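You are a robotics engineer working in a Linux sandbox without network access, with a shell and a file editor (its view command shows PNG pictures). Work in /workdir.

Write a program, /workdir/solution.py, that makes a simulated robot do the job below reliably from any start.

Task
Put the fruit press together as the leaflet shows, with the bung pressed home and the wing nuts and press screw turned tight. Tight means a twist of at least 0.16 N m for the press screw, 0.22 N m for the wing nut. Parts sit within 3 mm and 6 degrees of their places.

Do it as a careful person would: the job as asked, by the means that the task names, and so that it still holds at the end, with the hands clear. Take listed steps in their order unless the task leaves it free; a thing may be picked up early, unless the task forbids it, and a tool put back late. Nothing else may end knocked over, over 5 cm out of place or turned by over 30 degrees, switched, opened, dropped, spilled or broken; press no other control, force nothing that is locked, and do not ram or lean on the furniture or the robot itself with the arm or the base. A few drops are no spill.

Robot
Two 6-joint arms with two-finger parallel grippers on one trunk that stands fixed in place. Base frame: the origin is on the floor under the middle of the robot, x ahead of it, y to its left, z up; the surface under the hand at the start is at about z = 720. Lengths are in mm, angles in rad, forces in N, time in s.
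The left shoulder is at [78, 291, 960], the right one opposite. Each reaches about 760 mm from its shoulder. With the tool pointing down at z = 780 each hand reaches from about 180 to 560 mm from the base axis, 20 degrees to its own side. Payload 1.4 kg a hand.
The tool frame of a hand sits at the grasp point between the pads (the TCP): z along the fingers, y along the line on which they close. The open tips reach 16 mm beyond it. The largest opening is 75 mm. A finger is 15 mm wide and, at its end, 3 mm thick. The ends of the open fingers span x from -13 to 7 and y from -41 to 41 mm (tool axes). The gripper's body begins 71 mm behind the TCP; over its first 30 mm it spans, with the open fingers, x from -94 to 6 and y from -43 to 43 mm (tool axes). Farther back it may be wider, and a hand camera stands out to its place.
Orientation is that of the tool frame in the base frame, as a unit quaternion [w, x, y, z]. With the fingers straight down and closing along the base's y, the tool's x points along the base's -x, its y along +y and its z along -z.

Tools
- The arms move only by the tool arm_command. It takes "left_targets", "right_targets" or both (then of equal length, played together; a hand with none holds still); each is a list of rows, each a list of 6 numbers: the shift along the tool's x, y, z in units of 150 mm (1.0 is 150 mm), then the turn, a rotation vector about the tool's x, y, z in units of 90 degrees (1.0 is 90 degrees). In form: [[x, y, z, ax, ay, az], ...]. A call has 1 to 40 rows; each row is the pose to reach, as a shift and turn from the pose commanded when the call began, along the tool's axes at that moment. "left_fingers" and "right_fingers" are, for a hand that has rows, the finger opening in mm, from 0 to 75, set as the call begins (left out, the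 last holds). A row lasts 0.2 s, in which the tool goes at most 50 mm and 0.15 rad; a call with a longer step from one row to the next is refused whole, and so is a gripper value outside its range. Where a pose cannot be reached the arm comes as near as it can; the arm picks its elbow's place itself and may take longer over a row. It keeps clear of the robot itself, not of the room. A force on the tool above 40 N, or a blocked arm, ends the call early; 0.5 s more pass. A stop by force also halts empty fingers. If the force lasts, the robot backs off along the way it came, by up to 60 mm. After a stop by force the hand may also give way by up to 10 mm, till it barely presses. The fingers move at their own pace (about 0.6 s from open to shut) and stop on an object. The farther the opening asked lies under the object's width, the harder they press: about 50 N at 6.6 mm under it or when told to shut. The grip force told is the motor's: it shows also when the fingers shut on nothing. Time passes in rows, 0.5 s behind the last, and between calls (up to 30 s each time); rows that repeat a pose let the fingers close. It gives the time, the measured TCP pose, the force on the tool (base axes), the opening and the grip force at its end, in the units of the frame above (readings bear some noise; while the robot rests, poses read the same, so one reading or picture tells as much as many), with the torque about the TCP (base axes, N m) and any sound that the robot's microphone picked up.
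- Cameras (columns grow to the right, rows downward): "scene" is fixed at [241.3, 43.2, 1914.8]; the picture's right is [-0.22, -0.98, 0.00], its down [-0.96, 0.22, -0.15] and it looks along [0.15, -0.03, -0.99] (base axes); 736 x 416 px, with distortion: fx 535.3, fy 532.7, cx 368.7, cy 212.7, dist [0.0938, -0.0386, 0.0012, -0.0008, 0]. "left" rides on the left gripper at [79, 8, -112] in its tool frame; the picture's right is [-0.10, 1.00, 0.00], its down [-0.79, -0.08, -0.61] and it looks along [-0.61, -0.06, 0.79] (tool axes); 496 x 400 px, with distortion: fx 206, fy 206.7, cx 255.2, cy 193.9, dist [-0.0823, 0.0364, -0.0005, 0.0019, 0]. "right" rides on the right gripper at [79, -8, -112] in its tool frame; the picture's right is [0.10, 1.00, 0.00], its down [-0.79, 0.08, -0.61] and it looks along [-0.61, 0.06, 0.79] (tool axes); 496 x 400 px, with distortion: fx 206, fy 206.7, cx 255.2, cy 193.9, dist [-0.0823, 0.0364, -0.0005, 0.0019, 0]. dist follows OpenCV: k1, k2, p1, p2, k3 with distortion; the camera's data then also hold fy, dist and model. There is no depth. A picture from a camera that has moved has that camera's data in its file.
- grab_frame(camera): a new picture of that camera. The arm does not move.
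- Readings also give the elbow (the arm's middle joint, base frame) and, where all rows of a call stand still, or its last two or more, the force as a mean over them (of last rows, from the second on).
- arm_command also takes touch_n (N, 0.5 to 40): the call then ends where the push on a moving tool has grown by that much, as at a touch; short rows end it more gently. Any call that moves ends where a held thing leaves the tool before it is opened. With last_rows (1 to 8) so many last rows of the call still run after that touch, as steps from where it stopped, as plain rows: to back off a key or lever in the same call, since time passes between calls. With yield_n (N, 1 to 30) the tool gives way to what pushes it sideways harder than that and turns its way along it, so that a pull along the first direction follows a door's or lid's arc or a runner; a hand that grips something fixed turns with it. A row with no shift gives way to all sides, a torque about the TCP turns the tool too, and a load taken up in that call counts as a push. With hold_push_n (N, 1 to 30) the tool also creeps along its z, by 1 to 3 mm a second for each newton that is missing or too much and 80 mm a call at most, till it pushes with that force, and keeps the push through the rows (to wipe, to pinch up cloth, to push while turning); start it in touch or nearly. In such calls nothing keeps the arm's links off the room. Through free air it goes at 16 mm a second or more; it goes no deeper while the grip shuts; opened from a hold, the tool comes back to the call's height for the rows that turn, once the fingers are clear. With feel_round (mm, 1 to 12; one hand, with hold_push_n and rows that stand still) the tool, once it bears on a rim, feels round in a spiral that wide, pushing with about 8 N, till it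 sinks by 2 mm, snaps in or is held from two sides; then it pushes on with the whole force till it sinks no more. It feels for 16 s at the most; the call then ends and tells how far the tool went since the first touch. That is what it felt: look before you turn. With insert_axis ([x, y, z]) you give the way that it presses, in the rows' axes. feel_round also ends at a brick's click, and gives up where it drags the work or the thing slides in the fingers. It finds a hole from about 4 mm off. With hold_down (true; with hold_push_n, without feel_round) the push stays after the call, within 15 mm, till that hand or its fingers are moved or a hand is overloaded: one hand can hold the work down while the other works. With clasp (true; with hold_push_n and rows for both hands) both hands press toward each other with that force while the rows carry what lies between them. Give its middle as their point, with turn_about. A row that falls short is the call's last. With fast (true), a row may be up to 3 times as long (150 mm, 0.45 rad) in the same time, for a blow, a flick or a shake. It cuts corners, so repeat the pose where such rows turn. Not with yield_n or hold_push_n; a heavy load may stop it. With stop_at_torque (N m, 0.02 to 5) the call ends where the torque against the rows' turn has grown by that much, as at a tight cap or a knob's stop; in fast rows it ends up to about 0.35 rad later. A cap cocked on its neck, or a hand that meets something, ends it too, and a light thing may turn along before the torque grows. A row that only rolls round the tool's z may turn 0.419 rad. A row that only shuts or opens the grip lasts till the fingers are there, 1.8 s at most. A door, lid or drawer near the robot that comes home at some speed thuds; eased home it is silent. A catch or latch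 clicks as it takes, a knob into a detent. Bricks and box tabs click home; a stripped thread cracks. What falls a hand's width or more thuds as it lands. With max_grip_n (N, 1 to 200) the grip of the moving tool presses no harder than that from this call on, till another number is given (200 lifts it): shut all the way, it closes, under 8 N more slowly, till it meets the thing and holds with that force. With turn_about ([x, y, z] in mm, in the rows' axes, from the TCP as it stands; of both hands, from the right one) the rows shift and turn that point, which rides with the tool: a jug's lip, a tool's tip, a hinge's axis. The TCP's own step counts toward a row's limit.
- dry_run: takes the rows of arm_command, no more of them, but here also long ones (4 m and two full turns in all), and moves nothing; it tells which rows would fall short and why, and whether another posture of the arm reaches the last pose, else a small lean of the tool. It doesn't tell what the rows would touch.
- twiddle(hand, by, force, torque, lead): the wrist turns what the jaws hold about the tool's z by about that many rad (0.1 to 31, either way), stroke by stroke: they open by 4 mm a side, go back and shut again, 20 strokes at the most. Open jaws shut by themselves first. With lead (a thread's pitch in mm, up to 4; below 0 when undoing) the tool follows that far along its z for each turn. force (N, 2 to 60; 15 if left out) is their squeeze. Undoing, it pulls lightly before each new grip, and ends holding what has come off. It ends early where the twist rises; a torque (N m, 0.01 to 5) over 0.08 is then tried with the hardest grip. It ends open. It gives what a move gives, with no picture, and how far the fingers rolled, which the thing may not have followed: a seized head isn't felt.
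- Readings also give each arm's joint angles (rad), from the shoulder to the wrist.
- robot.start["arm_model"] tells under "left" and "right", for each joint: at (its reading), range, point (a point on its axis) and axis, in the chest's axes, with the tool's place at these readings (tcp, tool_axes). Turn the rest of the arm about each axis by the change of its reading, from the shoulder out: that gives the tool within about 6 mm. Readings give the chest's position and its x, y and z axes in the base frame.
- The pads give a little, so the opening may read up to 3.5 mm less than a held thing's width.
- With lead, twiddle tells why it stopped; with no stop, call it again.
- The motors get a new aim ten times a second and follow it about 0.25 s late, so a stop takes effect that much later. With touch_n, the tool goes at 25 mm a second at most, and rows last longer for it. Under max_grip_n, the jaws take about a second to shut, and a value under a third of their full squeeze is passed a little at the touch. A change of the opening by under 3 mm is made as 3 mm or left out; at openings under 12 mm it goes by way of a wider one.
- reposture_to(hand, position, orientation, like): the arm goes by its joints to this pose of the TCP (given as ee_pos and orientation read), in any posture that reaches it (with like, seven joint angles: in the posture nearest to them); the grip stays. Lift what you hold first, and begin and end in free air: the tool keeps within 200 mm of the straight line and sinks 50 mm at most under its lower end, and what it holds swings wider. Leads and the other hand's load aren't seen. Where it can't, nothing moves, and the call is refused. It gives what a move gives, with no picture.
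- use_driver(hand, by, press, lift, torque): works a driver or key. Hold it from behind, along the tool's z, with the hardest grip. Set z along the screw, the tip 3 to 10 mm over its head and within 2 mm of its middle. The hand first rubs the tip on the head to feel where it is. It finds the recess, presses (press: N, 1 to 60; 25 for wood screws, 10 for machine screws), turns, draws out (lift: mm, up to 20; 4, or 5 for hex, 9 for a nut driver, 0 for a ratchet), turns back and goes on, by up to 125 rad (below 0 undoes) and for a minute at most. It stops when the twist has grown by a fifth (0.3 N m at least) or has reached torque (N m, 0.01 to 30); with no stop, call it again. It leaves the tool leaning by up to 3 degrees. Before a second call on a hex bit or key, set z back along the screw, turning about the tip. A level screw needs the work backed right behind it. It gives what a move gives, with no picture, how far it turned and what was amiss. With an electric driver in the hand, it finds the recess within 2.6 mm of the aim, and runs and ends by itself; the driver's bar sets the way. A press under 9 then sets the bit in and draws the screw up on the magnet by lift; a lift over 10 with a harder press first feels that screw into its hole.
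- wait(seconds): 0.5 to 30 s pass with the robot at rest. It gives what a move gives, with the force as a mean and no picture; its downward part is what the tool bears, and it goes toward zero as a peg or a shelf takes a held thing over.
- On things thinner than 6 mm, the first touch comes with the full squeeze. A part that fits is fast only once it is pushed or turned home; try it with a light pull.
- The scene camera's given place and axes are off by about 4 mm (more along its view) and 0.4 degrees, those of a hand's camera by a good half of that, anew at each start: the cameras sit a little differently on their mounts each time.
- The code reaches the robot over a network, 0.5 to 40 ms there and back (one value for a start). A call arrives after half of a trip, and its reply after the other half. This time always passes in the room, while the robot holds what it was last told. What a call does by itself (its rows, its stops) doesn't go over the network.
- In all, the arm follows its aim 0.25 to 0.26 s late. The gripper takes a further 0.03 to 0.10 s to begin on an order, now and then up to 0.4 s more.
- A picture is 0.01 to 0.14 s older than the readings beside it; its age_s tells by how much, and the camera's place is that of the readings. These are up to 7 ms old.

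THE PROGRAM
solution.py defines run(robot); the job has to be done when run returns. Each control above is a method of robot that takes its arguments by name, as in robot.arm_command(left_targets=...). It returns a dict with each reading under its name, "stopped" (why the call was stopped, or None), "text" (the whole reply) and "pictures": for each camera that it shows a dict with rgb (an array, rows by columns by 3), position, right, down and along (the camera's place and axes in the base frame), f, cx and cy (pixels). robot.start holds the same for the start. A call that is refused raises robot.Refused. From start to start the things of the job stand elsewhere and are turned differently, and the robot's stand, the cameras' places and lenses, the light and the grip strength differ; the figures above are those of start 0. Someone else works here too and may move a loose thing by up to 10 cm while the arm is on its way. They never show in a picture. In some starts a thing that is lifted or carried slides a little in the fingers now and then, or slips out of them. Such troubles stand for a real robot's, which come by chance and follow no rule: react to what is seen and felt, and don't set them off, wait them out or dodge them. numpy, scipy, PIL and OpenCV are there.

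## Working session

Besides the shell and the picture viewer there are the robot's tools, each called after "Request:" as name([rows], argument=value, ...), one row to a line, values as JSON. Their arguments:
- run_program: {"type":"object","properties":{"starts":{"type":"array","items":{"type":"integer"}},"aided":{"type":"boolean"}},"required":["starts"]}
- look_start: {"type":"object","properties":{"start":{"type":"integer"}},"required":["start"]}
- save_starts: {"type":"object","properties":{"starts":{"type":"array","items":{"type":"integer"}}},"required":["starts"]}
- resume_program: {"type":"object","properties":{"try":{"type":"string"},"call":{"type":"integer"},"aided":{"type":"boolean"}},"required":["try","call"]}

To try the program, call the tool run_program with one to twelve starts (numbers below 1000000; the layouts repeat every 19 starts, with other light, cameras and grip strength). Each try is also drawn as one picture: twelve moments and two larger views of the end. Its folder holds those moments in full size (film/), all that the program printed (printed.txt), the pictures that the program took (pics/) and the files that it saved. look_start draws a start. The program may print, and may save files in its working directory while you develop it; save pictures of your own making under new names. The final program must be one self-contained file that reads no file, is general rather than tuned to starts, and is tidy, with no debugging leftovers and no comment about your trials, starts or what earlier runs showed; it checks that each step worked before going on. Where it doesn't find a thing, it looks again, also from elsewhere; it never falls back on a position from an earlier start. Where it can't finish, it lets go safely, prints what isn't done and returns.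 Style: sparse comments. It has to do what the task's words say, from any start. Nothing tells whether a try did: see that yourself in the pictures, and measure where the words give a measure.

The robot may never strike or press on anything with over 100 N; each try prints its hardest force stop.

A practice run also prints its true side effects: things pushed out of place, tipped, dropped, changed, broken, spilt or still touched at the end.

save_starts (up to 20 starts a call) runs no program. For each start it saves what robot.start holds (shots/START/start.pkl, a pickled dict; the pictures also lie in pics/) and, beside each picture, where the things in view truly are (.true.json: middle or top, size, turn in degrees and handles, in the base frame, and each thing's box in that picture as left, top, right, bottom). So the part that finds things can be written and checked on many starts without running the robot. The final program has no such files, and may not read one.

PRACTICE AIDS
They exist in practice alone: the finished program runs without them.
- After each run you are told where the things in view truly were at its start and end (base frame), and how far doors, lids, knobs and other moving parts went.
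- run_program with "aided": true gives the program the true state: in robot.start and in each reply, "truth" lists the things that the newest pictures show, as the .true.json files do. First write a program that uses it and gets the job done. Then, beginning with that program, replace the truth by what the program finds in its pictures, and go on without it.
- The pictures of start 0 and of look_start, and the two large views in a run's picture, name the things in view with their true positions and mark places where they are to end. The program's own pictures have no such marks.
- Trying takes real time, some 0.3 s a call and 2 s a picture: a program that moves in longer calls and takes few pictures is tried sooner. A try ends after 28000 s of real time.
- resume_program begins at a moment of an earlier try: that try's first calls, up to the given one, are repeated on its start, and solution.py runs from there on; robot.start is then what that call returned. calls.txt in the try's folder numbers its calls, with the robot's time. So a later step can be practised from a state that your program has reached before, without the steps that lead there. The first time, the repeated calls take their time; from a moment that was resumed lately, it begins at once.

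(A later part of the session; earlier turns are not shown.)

```bash
cd /workdir; ls; wc -l src/*.py
```

```text
L
__pycache__
build.sh
dev
exp
pics
runs
shots
solution.py
src
start0
tmp
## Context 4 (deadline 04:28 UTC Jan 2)
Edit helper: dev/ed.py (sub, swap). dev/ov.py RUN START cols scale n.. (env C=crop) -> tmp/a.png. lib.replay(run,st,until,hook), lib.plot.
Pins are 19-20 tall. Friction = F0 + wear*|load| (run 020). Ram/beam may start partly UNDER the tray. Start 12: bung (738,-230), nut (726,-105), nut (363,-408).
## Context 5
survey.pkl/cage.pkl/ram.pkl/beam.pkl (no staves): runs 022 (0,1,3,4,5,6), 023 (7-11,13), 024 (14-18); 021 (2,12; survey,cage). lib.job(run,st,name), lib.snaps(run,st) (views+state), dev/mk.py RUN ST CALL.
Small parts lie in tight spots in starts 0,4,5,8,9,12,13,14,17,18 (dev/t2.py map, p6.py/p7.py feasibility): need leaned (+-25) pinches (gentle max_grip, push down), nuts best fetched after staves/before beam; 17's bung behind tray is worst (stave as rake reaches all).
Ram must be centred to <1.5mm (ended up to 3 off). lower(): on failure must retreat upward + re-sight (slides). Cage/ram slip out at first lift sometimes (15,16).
  144 src/a_geometry.py
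   85 src/b_kinematics.py
  318 src/c_shape.py
  243 src/d_arm.py
  424 src/e_vision.py
  227 src/f_plan.py
  239 src/g_job.py
  233 src/h_carry.py
   45 src/i_steps.py
 1958 total
```

```bash
cd /workdir; cat src/a_geometry.py src/b_kinematics.py src/c_shape.py
```

```text
"""Assembles the fruit press: bung, strainer, cage, staves, ram, beam, wing nuts, press screw."""
import itertools

import cv2
import numpy as np
from scipy.spatial import ConvexHull
from scipy.spatial.transform import Rotation

TABLE = 720.0
UP = np.array([0.0, 0.0, 1.0])


class Failed(Exception):
    """A step did not work."""


# ---------------------------------------------------------------- geometry

def turn(w):
    return Rotation.from_rotvec(w).as_matrix()


def angle_axis(R):
    return Rotation.from_matrix(R).as_rotvec()


def rx(deg):
    return turn(np.multiply.outer(np.radians(deg), [1, 0, 0]))


def ry(deg):
    return turn(np.multiply.outer(np.radians(deg), [0, 1, 0]))


def rz(deg):
    return turn(np.multiply.outer(np.radians(deg), [0, 0, 1]))


def pose(R=np.eye(3), p=(0, 0, 0)):
    M = np.zeros(np.broadcast_shapes(np.shape(R)[:-2], np.shape(p)[:-1]) + (4, 4))
    M[..., :3, :3], M[..., :3, 3], M[..., 3, 3] = R, p, 1
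    return M


def shift(x=0.0, y=0.0, z=0.0):
    return pose(p=(x, y, z))


def on_table(x, y, yaw=0.0, z=0.0):
    return pose(rz(yaw), (x, y, TABLE + z))


def inv(M):
    return np.linalg.inv(M)


def carry(M, points):
    moved = np.asarray(points, float) @ np.swapaxes(M[..., :3, :3], -1, -2)
    return moved + (M[:3, 3] if M.ndim == 2 else M[..., None, :3, 3])


def nudge(d):
    return pose(turn(d[..., 3:]), d[..., :3])


def offset(M):
    return np.concatenate([M[..., :3, 3], angle_axis(M[..., :3, :3])], -1)


def between(A, B, t):
    """The pose at the fraction t of the way from A to B."""
    return A @ nudge(np.multiply.outer(t, offset(inv(A) @ B)))


def unit(v):
    return v / np.maximum(np.linalg.norm(v, axis=-1, keepdims=True), 1e-12)


def heading(v):
    return np.degrees(np.arctan2(v[1], v[0]))


def wrap(deg, period=360.0):
    return (deg + period / 2) % period - period / 2


def slant(M):
    return np.degrees(np.arccos(np.clip(M[2, 2], -1, 1)))


def pointing(yaw, tilt):
    """Fingers down, then leaned by tilt towards the heading yaw; they close level."""
    return rz(yaw) @ ry(-tilt) @ np.diag([-1.0, 1.0, -1.0])


def ngon(r, n, start=0.0):
    a = start + np.arange(n) * 2 * np.pi / n
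    return r * np.c_[np.cos(a), np.sin(a)]


def rect(w, h, x=0.0, y=0.0):
    return np.array([[-w, -h], [w, -h], [w, h], [-w, h]]) / 2 + [x, y]


def at_height(xy, z):
    return np.c_[xy, np.full(len(xy), float(z))]


def skew(v):
    return np.cross(np.eye(3), np.asarray(v)[..., None, :])


def spaced(n):
    return (np.arange(n) + 0.5) / max(n, 1) * 0.8 + 0.1


def grid(*axes):
    return np.stack(np.meshgrid(*axes, indexing="ij"), -1).reshape(-1, len(axes))


def span(half, step):
    return np.linspace(-half, half, 2 * int(np.ceil(half / step)) + 1)


def displaced(M, d):
    """M shifted by d[:3] and turned about its origin by d[3:], in base axes."""
    return pose(turn(d[..., 3:]) @ M[:3, :3], M[:3, 3] + d[..., :3])


def displacement(A, B):
    spin = angle_axis(B[..., :3, :3] @ np.swapaxes(A[..., :3, :3], -1, -2))
    return np.concatenate([B[..., :3, 3] - A[..., :3, 3], spin], -1)


def spread(x=0.0, y=0.0, z=0.0, ax=0.0, ay=0.0, az=0.0):
    """How far a pose may be off, in mm and degrees, as the columns of a matrix."""
    sizes = np.r_[x, y, z, np.radians([ax, ay, az])]
    return np.diag(sizes)[:, sizes > 0]


def spread_about(frame, M, **sizes):
    """The spread of the pose M, given along and about the axes of another frame."""
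    R, lever = frame[:3, :3], skew(M[:3, 3] - frame[:3, 3])
    return np.block([[R, -lever @ R], [0 * R, R]]) @ spread(**sizes)


# ---------------------------------------------------------------- kinematics

JOINTS = [0, 1, 3, 4, 5, 6]
UPRIGHT = np.array([0, 0, 0, 0, np.pi / 2, 0])


class Chain:
    """The arm's joints as the controller knows them."""

    def __init__(self, start, side):
        model = start["arm_model"][side]
        chest = np.round(start["chest position"], -1)
        self.zero = np.array(model["at"])[JOINTS]
        self.limits = np.array(model["range"])[JOINTS]
        self.points = np.array(model["point"])[JOINTS] + chest
        self.axes = unit(np.array(model["axis"])[JOINTS])
        R = Rotation.from_matrix(np.array(model["tool_axes"]).T).as_matrix()
        self.tool = pose(R, np.array(model["tcp"]) + chest)
        self.cross = skew(self.axes)
        self.cross2 = self.cross @ self.cross
        tool, points, axes = self.frames(UPRIGHT)
        self.shoulder = np.r_[points[0, :2], points[1, 2]]
        self.hand = np.sign(axes[0, 2])
        self.lead = points[1, 0] - points[0, 0]
        self.links = np.linalg.norm(np.diff(points[1:4], axis=0), axis=1)
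        self.crook = np.arctan2(*(points[3] - points[2])[::2])
        self.neck = points[4, 2] - points[3, 2]
        self.wrist = np.array([points[3, 0] - tool[0, 3], 0, points[4, 2] - tool[2, 3], 1])

    def frames(self, q):
        """Tool pose, joint points and joint axes, for any stack of joint readings."""
        d = (np.asarray(q) - self.zero)[..., None, None]
        steps = np.eye(3) + np.sin(d) * self.cross + (1 - np.cos(d)) * self.cross2
        R, p = np.broadcast_to(np.eye(3), steps.shape[:-3] + (3, 3)), 0.0
        points, axes = [], []
        for j in range(6):
            points.append(R @ self.points[j] + p)
            axes.append(R @ self.axes[j])
            R = R @ steps[..., j, :, :]
            p = points[-1] - R @ self.points[j]
        return pose(R, p) @ self.tool, np.stack(points, -2), np.stack(axes, -2)

    def fk(self, q):
        return self.frames(q)[0]

    def jacobian(self, q, point=None):
        M, points, axes = self.frames(q)
        point = M[..., :3, 3] if point is None else point
        lever = np.cross(axes, point[..., None, :] - points)
        return np.swapaxes(np.concatenate([lever, axes], -1), -1, -2)

    def ik(self, goals):
        """Joint angles for a stack of tool poses; out of reach, the elbow is bent the wrong way."""
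        wx, wy, wz = np.moveaxis((goals @ self.wrist)[..., :3] - self.shoulder, -1, 0)
        swing = np.arctan2(wy, wx)
        c, s = np.cos(swing)[..., None], np.sin(swing)[..., None]
        out = c * goals[..., 0, :3] + s * goals[..., 1, :3]
        side = c * goals[..., 1, :3] - s * goals[..., 0, :3]
        pitch = np.arctan2(-out[..., 2], -goals[..., 2, 2]) + np.pi
        r = np.hypot(wx, wy) - self.lead - self.neck * np.sin(pitch)
        h = wz - self.neck * np.cos(pitch)
        a, b = self.links
        fold = (r * r + h * h - a * a - b * b) / (2 * a * b)
        bend = np.arccos(np.clip(fold, -1, 1))
        lift = np.arctan2(r, h) - np.arctan2(b * np.sin(bend), a + b * np.cos(bend))
        elbow = bend - self.crook - np.maximum(fold - 1, 0)
        yaw = np.pi / 2 - self.hand * np.arcsin(np.clip(side[..., 2], -1, 1))
        roll = self.hand * np.arctan2(side[..., 0], side[..., 1])
        return np.stack([self.hand * swing, lift, elbow, pitch - lift - elbow, yaw, roll], -1)

    def margin(self, q):
        """Least angle left to a joint's end; a nearly straight elbow counts as one."""
        room = np.minimum(q - self.limits[:, 0], self.limits[:, 1] - q)
        return np.minimum(room.min(-1), q[..., 2] - 0.42)

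    def loads(self, q):
        """The weight of the hand and the links as a torque on each joint, N m."""
        M, points, axes = self.frames(q)
        shoulder, elbow, wrist = (points[..., j, :] for j in (1, 2, 3))
        masses = ((0.35, (M @ (-44, 0, -165, 1))[..., :3], 6), (0.6, (M @ (-40, 0, -95, 1))[..., :3], 6),
                  (0.4, wrist, 3), (0.9, (elbow + wrist) / 2, 3), (1.3, (shoulder + elbow) / 2, 2))
        return sum(-9.81e-3 * kg * np.cross(axes, centre[..., None, :] - points)[..., 2] * (np.arange(6) < joints)
                   for kg, centre, joints in masses)


# ---------------------------------------------------------------- the parts

class Part:
    """A part's edges for the cameras, its solids that hide things, its bulk and its holds."""

    def __init__(self, name, colour, period, face, weight=0.0):
        self.name, self.colour, self.period, self.weight = name, colour, period, weight
        self.points, self.tangents, self.cones, self.solids = [], [], [], []
        self.bulk, self.holds, self.pinches = [], [], []
        self.alike, self.telltale = [], np.zeros((0, 3))
        self.rests = [(np.eye(4), period, face)]
        self.frame = np.eye(4)

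    def line(self, a, b, n):
        a, b = carry(self.frame, [a, b])
        self.points.append(a + np.outer(spaced(n), b - a))
        self.tangents.append(np.tile(unit(b - a), (n, 1)))

    def loop(self, corners, n):
        for a, b, k in zip(corners, np.roll(corners, -1, 0), np.resize(n, len(corners))):
            self.line(a, b, k)

    def circle(self, z, r, n, x=0.0, y=0.0):
        ring = ngon(1, n, 0.1)
        self.points.append(carry(self.frame, at_height(ring * r + [x, y], z)))
        self.tangents.append(at_height(ring[:, ::-1] * [-1, 1], 0) @ self.frame[:3, :3].T)

    def solid(self, outline, z0, z1, top=None):
        top = outline if top is None else top
        self.solids.append(carry(self.frame, np.r_[at_height(outline, z0), at_height(top, z1)]))

    def prism(self, outline, z0, z1, around, upright):
        self.solid(outline, z0, z1)
        self.loop(at_height(outline, z0), around)
        self.loop(at_height(outline, z1), around)
        for corner in outline:
            self.line([*corner, z0], [*corner, z1], upright)

    def cone(self, z0, z1, r0, r1, n, x=0.0, y=0.0):
        self.solid(ngon(r0, 16) + [x, y], z0, z1, ngon(r1, 16) + [x, y])
        if n:
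            self.cones.append((*carry(self.frame, [[x, y, z0], [x, y, z1]]), r0, r1, n))

    def box(self, w, h, z0, z1, x=0.0, y=0.0, corner=0.0, wall=1e3):
        centre = self.frame @ shift(x, y, (z0 + z1) / 2)
        self.bulk.append((centre, (w / 2, h / 2, (z1 - z0) / 2, corner, wall)))

    def drum(self, r, z0, z1, x=0.0, y=0.0, wall=1e3):
        self.box(2 * r, 2 * r, z0, z1, x, y, r, wall)

    def rod(self, r, z0, z1, n, ends, x=0.0, y=0.0):
        self.cone(z0, z1, r, r, n, x, y)
        self.drum(r, z0, z1, x, y)
        for z, k in zip((z0, z1), ends):
            if k:
                self.circle(z, r, k, x, y)

    def slab(self, w, h, z0, z1, around, upright, x=0.0, y=0.0):
        self.prism(rect(w, h, x, y), z0, z1, around, upright)
        self.box(w, h, z0, z1, x, y)

    def hold(self, centre, yaws, width, cost=0.0):
        """The pads may close on centre, along each of these headings."""
        self.holds += [(self.frame @ pose(rz(yaw - 90), centre), width, cost) for yaw in yaws]

    def rest(self, R, period, face):
        """A way to lie on the table; face is the height at which it shows most. Lying so, it can be pinched any way."""
        corners = np.vstack(self.solids) @ R.T
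        low, high = corners.min(0), corners.max(0)
        self.rests.append((pose(R, -np.r_[(low + high)[:2] / 2, low[2]]), period, face))
        for spin in rz(AROUND):
            low, high = (corners @ spin).min(0), (corners @ spin).max(0)
            if high[1] - low[1] < 50:
                self.pinches.append((pose(R.T @ spin) @ pose(p=(low + high) / 2), high[1] - low[1], 0.0))

    def finish(self):
        self.points, self.tangents = np.vstack(self.points), np.vstack(self.tangents)
        self.planes = [np.unique(ConvexHull(v).equations.round(4), axis=0) for v in self.solids]
        self.centres = np.array([(v.min(0) + v.max(0)) / 2 for v in self.solids])
        self.radii = np.array([np.linalg.norm(v - c, axis=1).max() for v, c in zip(self.solids, self.centres)])
        corners = np.vstack(self.solids)
        self.corners = corners[ConvexHull(corners).vertices]
        self.middle = (corners.min(0) + corners.max(0)) / 2
        self.size = np.linalg.norm(corners - self.middle, axis=1).max()
        rng, areas = np.random.default_rng(0), np.array([ConvexHull(v).area for v in self.solids])
        picks = rng.choice(len(areas), 60, p=areas / areas.sum())
        self.spots = np.array([rng.dirichlet(np.full(len(self.solids[k]), 0.15)) @ self.solids[k] for k in picks])
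        return self

    def edges(self, eye):
        """Edge points and directions, with the outlines of round parts as seen from eye."""
        points, tangents = [self.points], [self.tangents]
        for a, b, r0, r1, n in self.cones:
            z = unit(b - a)
            height = (eye - a) @ z
            out = eye - a - height * z
            c = np.clip((r0 + (r1 - r0) * height / np.linalg.norm(b - a)) / np.linalg.norm(out), -1, 1)
            for side in (-1, 1):
                radial = c * unit(out) + side * np.sqrt(1 - c * c) * np.cross(z, unit(out))
                p, q = a + r0 * radial, b + r1 * radial
                points.append(p + np.outer(spaced(n), q - p))
                tangents.append(np.tile(unit(q - p), (n, 1)))
        return np.vstack(points), np.vstack(tangents)

    def hides(self, eye, points):
        sight = points - eye
        near = pierced(sight, self.centres - eye, self.radii)
        hidden = np.zeros(len(points), bool)
        for k in np.flatnonzero(near.any(0)):
            rays, planes = np.flatnonzero(near[:, k] & ~hidden), self.planes[k]
            rate = sight[rays] @ planes[:, :3].T
            t = -(planes[:, :3] @ eye + planes[:, 3] + 0.3) / np.where(np.abs(rate) < 1e-9, 1e-9, rate)
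            enter = np.where(rate <= -1e-9, t, 0).max(1, initial=0)
            hidden[rays] = enter < np.where(rate > -1e-9, t, 1).min(1, initial=1)
        return hidden


def pierced(sight, centres, radii):
    """Which lines of sight from the origin pass through which balls."""
    along = np.clip(unit(sight) @ centres.T, 0, np.linalg.norm(sight, axis=1)[:, None])
    return (centres ** 2).sum(1) + along * (along - 2 * unit(sight) @ centres.T) < radii ** 2


FLOOR, SHOULDER, STUD_TOP = 26.0, 154.0, 184.0
POST, PIN, DRAIN = 100.0, 73.0, -76.4
SLOTS = [pose(rz(15 + 30 * k)) @ shift(56) for k in range(12)]
POCKETS = [shift(44 * i, 42 * j, 4) for i in (-1, 0, 1) for j in (1.5, 0.5, -0.5, -1.5)]
AROUND = np.arange(0, 180, 15)


def make_base():
    base = Part("base", "steel", 360, 30)
    base.rod(92.4, 19, FLOOR, 0, (48, 0))
    base.circle(37.5, 92.4, 48)
    base.circle(37.5, 88.7, 48)
    base.drum(92.4, 18, 37.5, wall=4)
    outer, inner = ngon(92.4, 24), ngon(88.7, 24)
    for k in range(24):
        base.solid(np.array([outer[k], outer[k - 1], inner[k], inner[k - 1]]), FLOOR, 37.5)
    base.circle(FLOOR, 6.5, 16, x=DRAIN)
    for y in (-PIN, 0, PIN):
        base.rod(3.1, FLOOR, FLOOR + 17, 3, (0, 0), y=y)
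    for side in (-1, 1):
        base.rod(7, 16.5, SHOULDER, 16, (0, 8), y=side * POST)
        base.rod(4, SHOULDER, STUD_TOP, 5, (0, 6), y=side * POST)
        base.slab(46, 49.5, 0, 16.5, 6, 2, y=side * 94.75)
    base.slab(176, 41, 0, 15.5, [0, 6], 2)
    return base.finish()


def make_leaflet():
    leaflet = Part("leaflet", "cream", 360, 0)
    leaflet.frame = pose(ry(30))
    leaflet.loop(np.array([[0, -210, 0], [0, 210, 0], [0, 210, 297], [0, -210, 297.0]]), [24, 16])
    for y, z in grid(np.arange(-175, 176, 70), [0, 100, 200]):
        leaflet.solid(rect(2, 76, 1, y), z - 4, z + 100)
    leaflet.box(60, 426, 0, 300, 28)
    return leaflet.finish()


def make_rack():
    rack = Part("rack", "brown", 180, 29)
    rack.slab(131.6, 175.7, 0, 29, 16, 3)
    return rack.finish()


def make_block():
    block = Part("block", "brown", 90, 45)
    block.slab(51.6, 51.6, 0, 50, 6, 5)
    block.circle(50, 7.3, 8)
    return block.finish()


def make_stave():
    stave = Part("stave", "wood", 180, 50)
    stave.slab(10, 20, 2, 96, [0, 2], 8)
    for z0, z1 in ((96, 98), (2, 0)):
        stave.solid(rect(10, 20), z0, z1, rect(7, 17))
        stave.loop(at_height(rect(7, 17), z1), [2, 5])
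    stave.box(7, 17, 0, 98)
    stave.hold((0, 0, 88), [90], 20)
    stave.hold((0, 0, 88), [0], 10)
    stave.rests = []
    stave.rest(ry(90), 180, 9)
    stave.rest(rx(90), 180, 15)
    return stave.finish()


def make_beam():
    beam = Part("cross beam", "red", 180, 14, 2.6)
    beam.slab(232, 32, 0, 15.5, [24, 4], 2)
    beam.rod(14.1, 15.5, 26, 1, (0, 20))
    beam.circle(26, 7.2, 12)
    for x in (-POST, POST):
        beam.circle(15.5, 4.6, 12, x=x)
    beam.hold((0, 0, 10), [90], 32)
    beam.pinches = [(shift(x, 0, 10), 32, abs(x) / 50) for x in (-85, -65, -45, -25, 25, 45, 65, 85)]
    return beam.finish()


def make_cage():
    cage = Part("basket cage", "red", 180, 45, 2.6)
    slope = np.tan(np.radians(15))
    rib = np.array([[50.5, 10.7], [61.4, 10.7]])
    rib = np.r_[rib, (rib[::-1] * [1, -1]) @ rz(30)[:2, :2].T]
    for k in range(12):
        cage.frame = pose(rz(15 + 30 * k))
        for z0, z1 in ((0, 13), (59.7, 72)):
            cage.solid(rib, z0, z1)
            for a, b in ((47, 50.5), (61.4, 65.1)):
                cage.solid(np.array([[a, -a * slope], [a, a * slope], [b, b * slope], [b, -b * slope]]), z0, z1)
            for r, z in itertools.product((47, 65.1), (z0, z1)):
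                cage.line([r, -r * slope, z], [r, r * slope, z], 2)
            cage.loop(at_height(rect(10.9, 21.4, 55.95), z1 - 0.5), [1, 2])
        if k % 3 == 2:
            cage.prism(rib, 13, 59.7, 0, 4)
        cage.hold((56, 0, 66), [0], 18.1)
    cage.frame, cage.alike = np.eye(4), [30, 60, 90, 120, 150]
    cage.drum(66.5, 0, 72, wall=19.5)
    for x in (-PIN, PIN):
        cage.rod(9, 0, 6, 0, (12, 12), x=x)
        cage.circle(6, 4.5, 12, x=x)
    lug = at_height(ngon(6.8, 12)[[-3, -2, -1, 0, 1, 2, 3]] + [PIN, 0], 6.5)
    cage.telltale = np.r_[lug, lug * [-1, -1, 1]]
    return cage.finish()


def make_strainer():
    strainer = Part("strainer disc", "steel", 0, 4, 0.8)
    strainer.rod(45.3, 0, 3.4, 0, (0, 48))
    strainer.rod(17, 3.4, 20, 3, (20, 20))
    strainer.circle(20, 3.8, 10)
    strainer.hold((0, 0, 14), AROUND, 34)
    return strainer.finish()


def make_ram():
    ram = Part("press ram", "wood", 0, 15, 1.0)
    ram.rod(45.4, 0, 15.6, 2, (40, 40))
    ram.rod(14.8, 15.6, 88, 10, (0, 20))
    ram.hold((0, 0, 76), AROUND, 29.6)
    return ram.finish()


def make_bung():
    bung = Part("bung", "cream", 0, 12)
    profile = ((0, 4.8), (1.5, 6.1), (7.2, 6.1), (7.3, 9), (11, 9), (14.7, 7.2), (21.6, 7.2), (25.4, 9), (31.6, 9))
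    for ((z0, r0), (z1, r1)), n in zip(zip(profile, profile[1:]), (0, 3, 0, 2, 2, 3, 2, 3)):
        bung.cone(z0, z1, r0, r1, n)
    for z, r, n in ((0, 4.8, 10), (7.2, 9, 14), (31.6, 8.6, 14)):
        bung.circle(z, r, n)
    bung.drum(6.1, 0, 7.2)
    bung.drum(9, 7.2, 31.6)
    bung.hold((0, 0, 27.5), AROUND, 18)
    bung.rests, bung.alike = [], [180]
    bung.rest(ry(90), 360, 11)
    return bung.finish()


def make_nut():
    nut = Part("wing nut", "brass", 180, 12)
    nut.rod(8.4, 0, 11, 3, (14, 14))
    nut.circle(0, 4.5, 8)
    nut.circle(11, 4.5, 8)
    wing = np.array([[9, 0.5], [20, 11], [20, 18], [17, 21], [12, 19.3], [7, 10.5]])
    for yaw in (0, 180):
        nut.frame = pose(rz(yaw) @ rx(90))
        nut.prism(wing, -1.8, 1.8, [5, 3, 2, 3, 4, 0], 0)
        nut.box(11, 16, -1.8, 1.8, 14.5, 13)
    nut.frame = np.eye(4)
    nut.hold((0, 0, 14.5), [0], 40)
    nut.rest(rx(90), 360, 10)
    return nut.finish()


def make_screw():
    screw = Part("press screw", "black", 180, 96, 1.0)
    screw.rod(6, 0, 80, 16, (8, 0))
    screw.rod(10.8, 80, 102, 4, (16, 16))
    screw.hold((0, 0, 92), [90], 21.6)
    for yaw in (0, 180):
        screw.frame = pose(rz(yaw) @ ry(90), (0, 0, 92.4))
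        screw.rod(6.4, 10, 42, 8, (0, 10))
    screw.frame = np.eye(4)
    return screw.finish()


class Thing:
    """A part in the room. It may ride on another thing or in a hand."""

    def __init__(self, part, local=None, holder=None):
        self.part, self.local, self.holder = part, local, holder
        self.last_seen = self.last_place = None

    @property
    def found(self):
        return self.local is not None and (not isinstance(self.holder, Thing) or self.holder.found)

    @property
    def pose(self):
        return self.local if self.holder is None else self.holder.pose @ self.local

    @property
    def middle(self):
        return carry(self.pose, self.part.middle)

    def put(self, where, holder=None):
        self.holder = holder
        self.local = where if holder is None else inv(holder.pose) @ where

    def lose(self):
        self.last_seen, self.last_place = self.middle, (self.local, self.holder)
        self.local = self.holder = None

    def rides(self, other):
        return self is other or isinstance(self.holder, Thing) and self.holder.rides(other)
```

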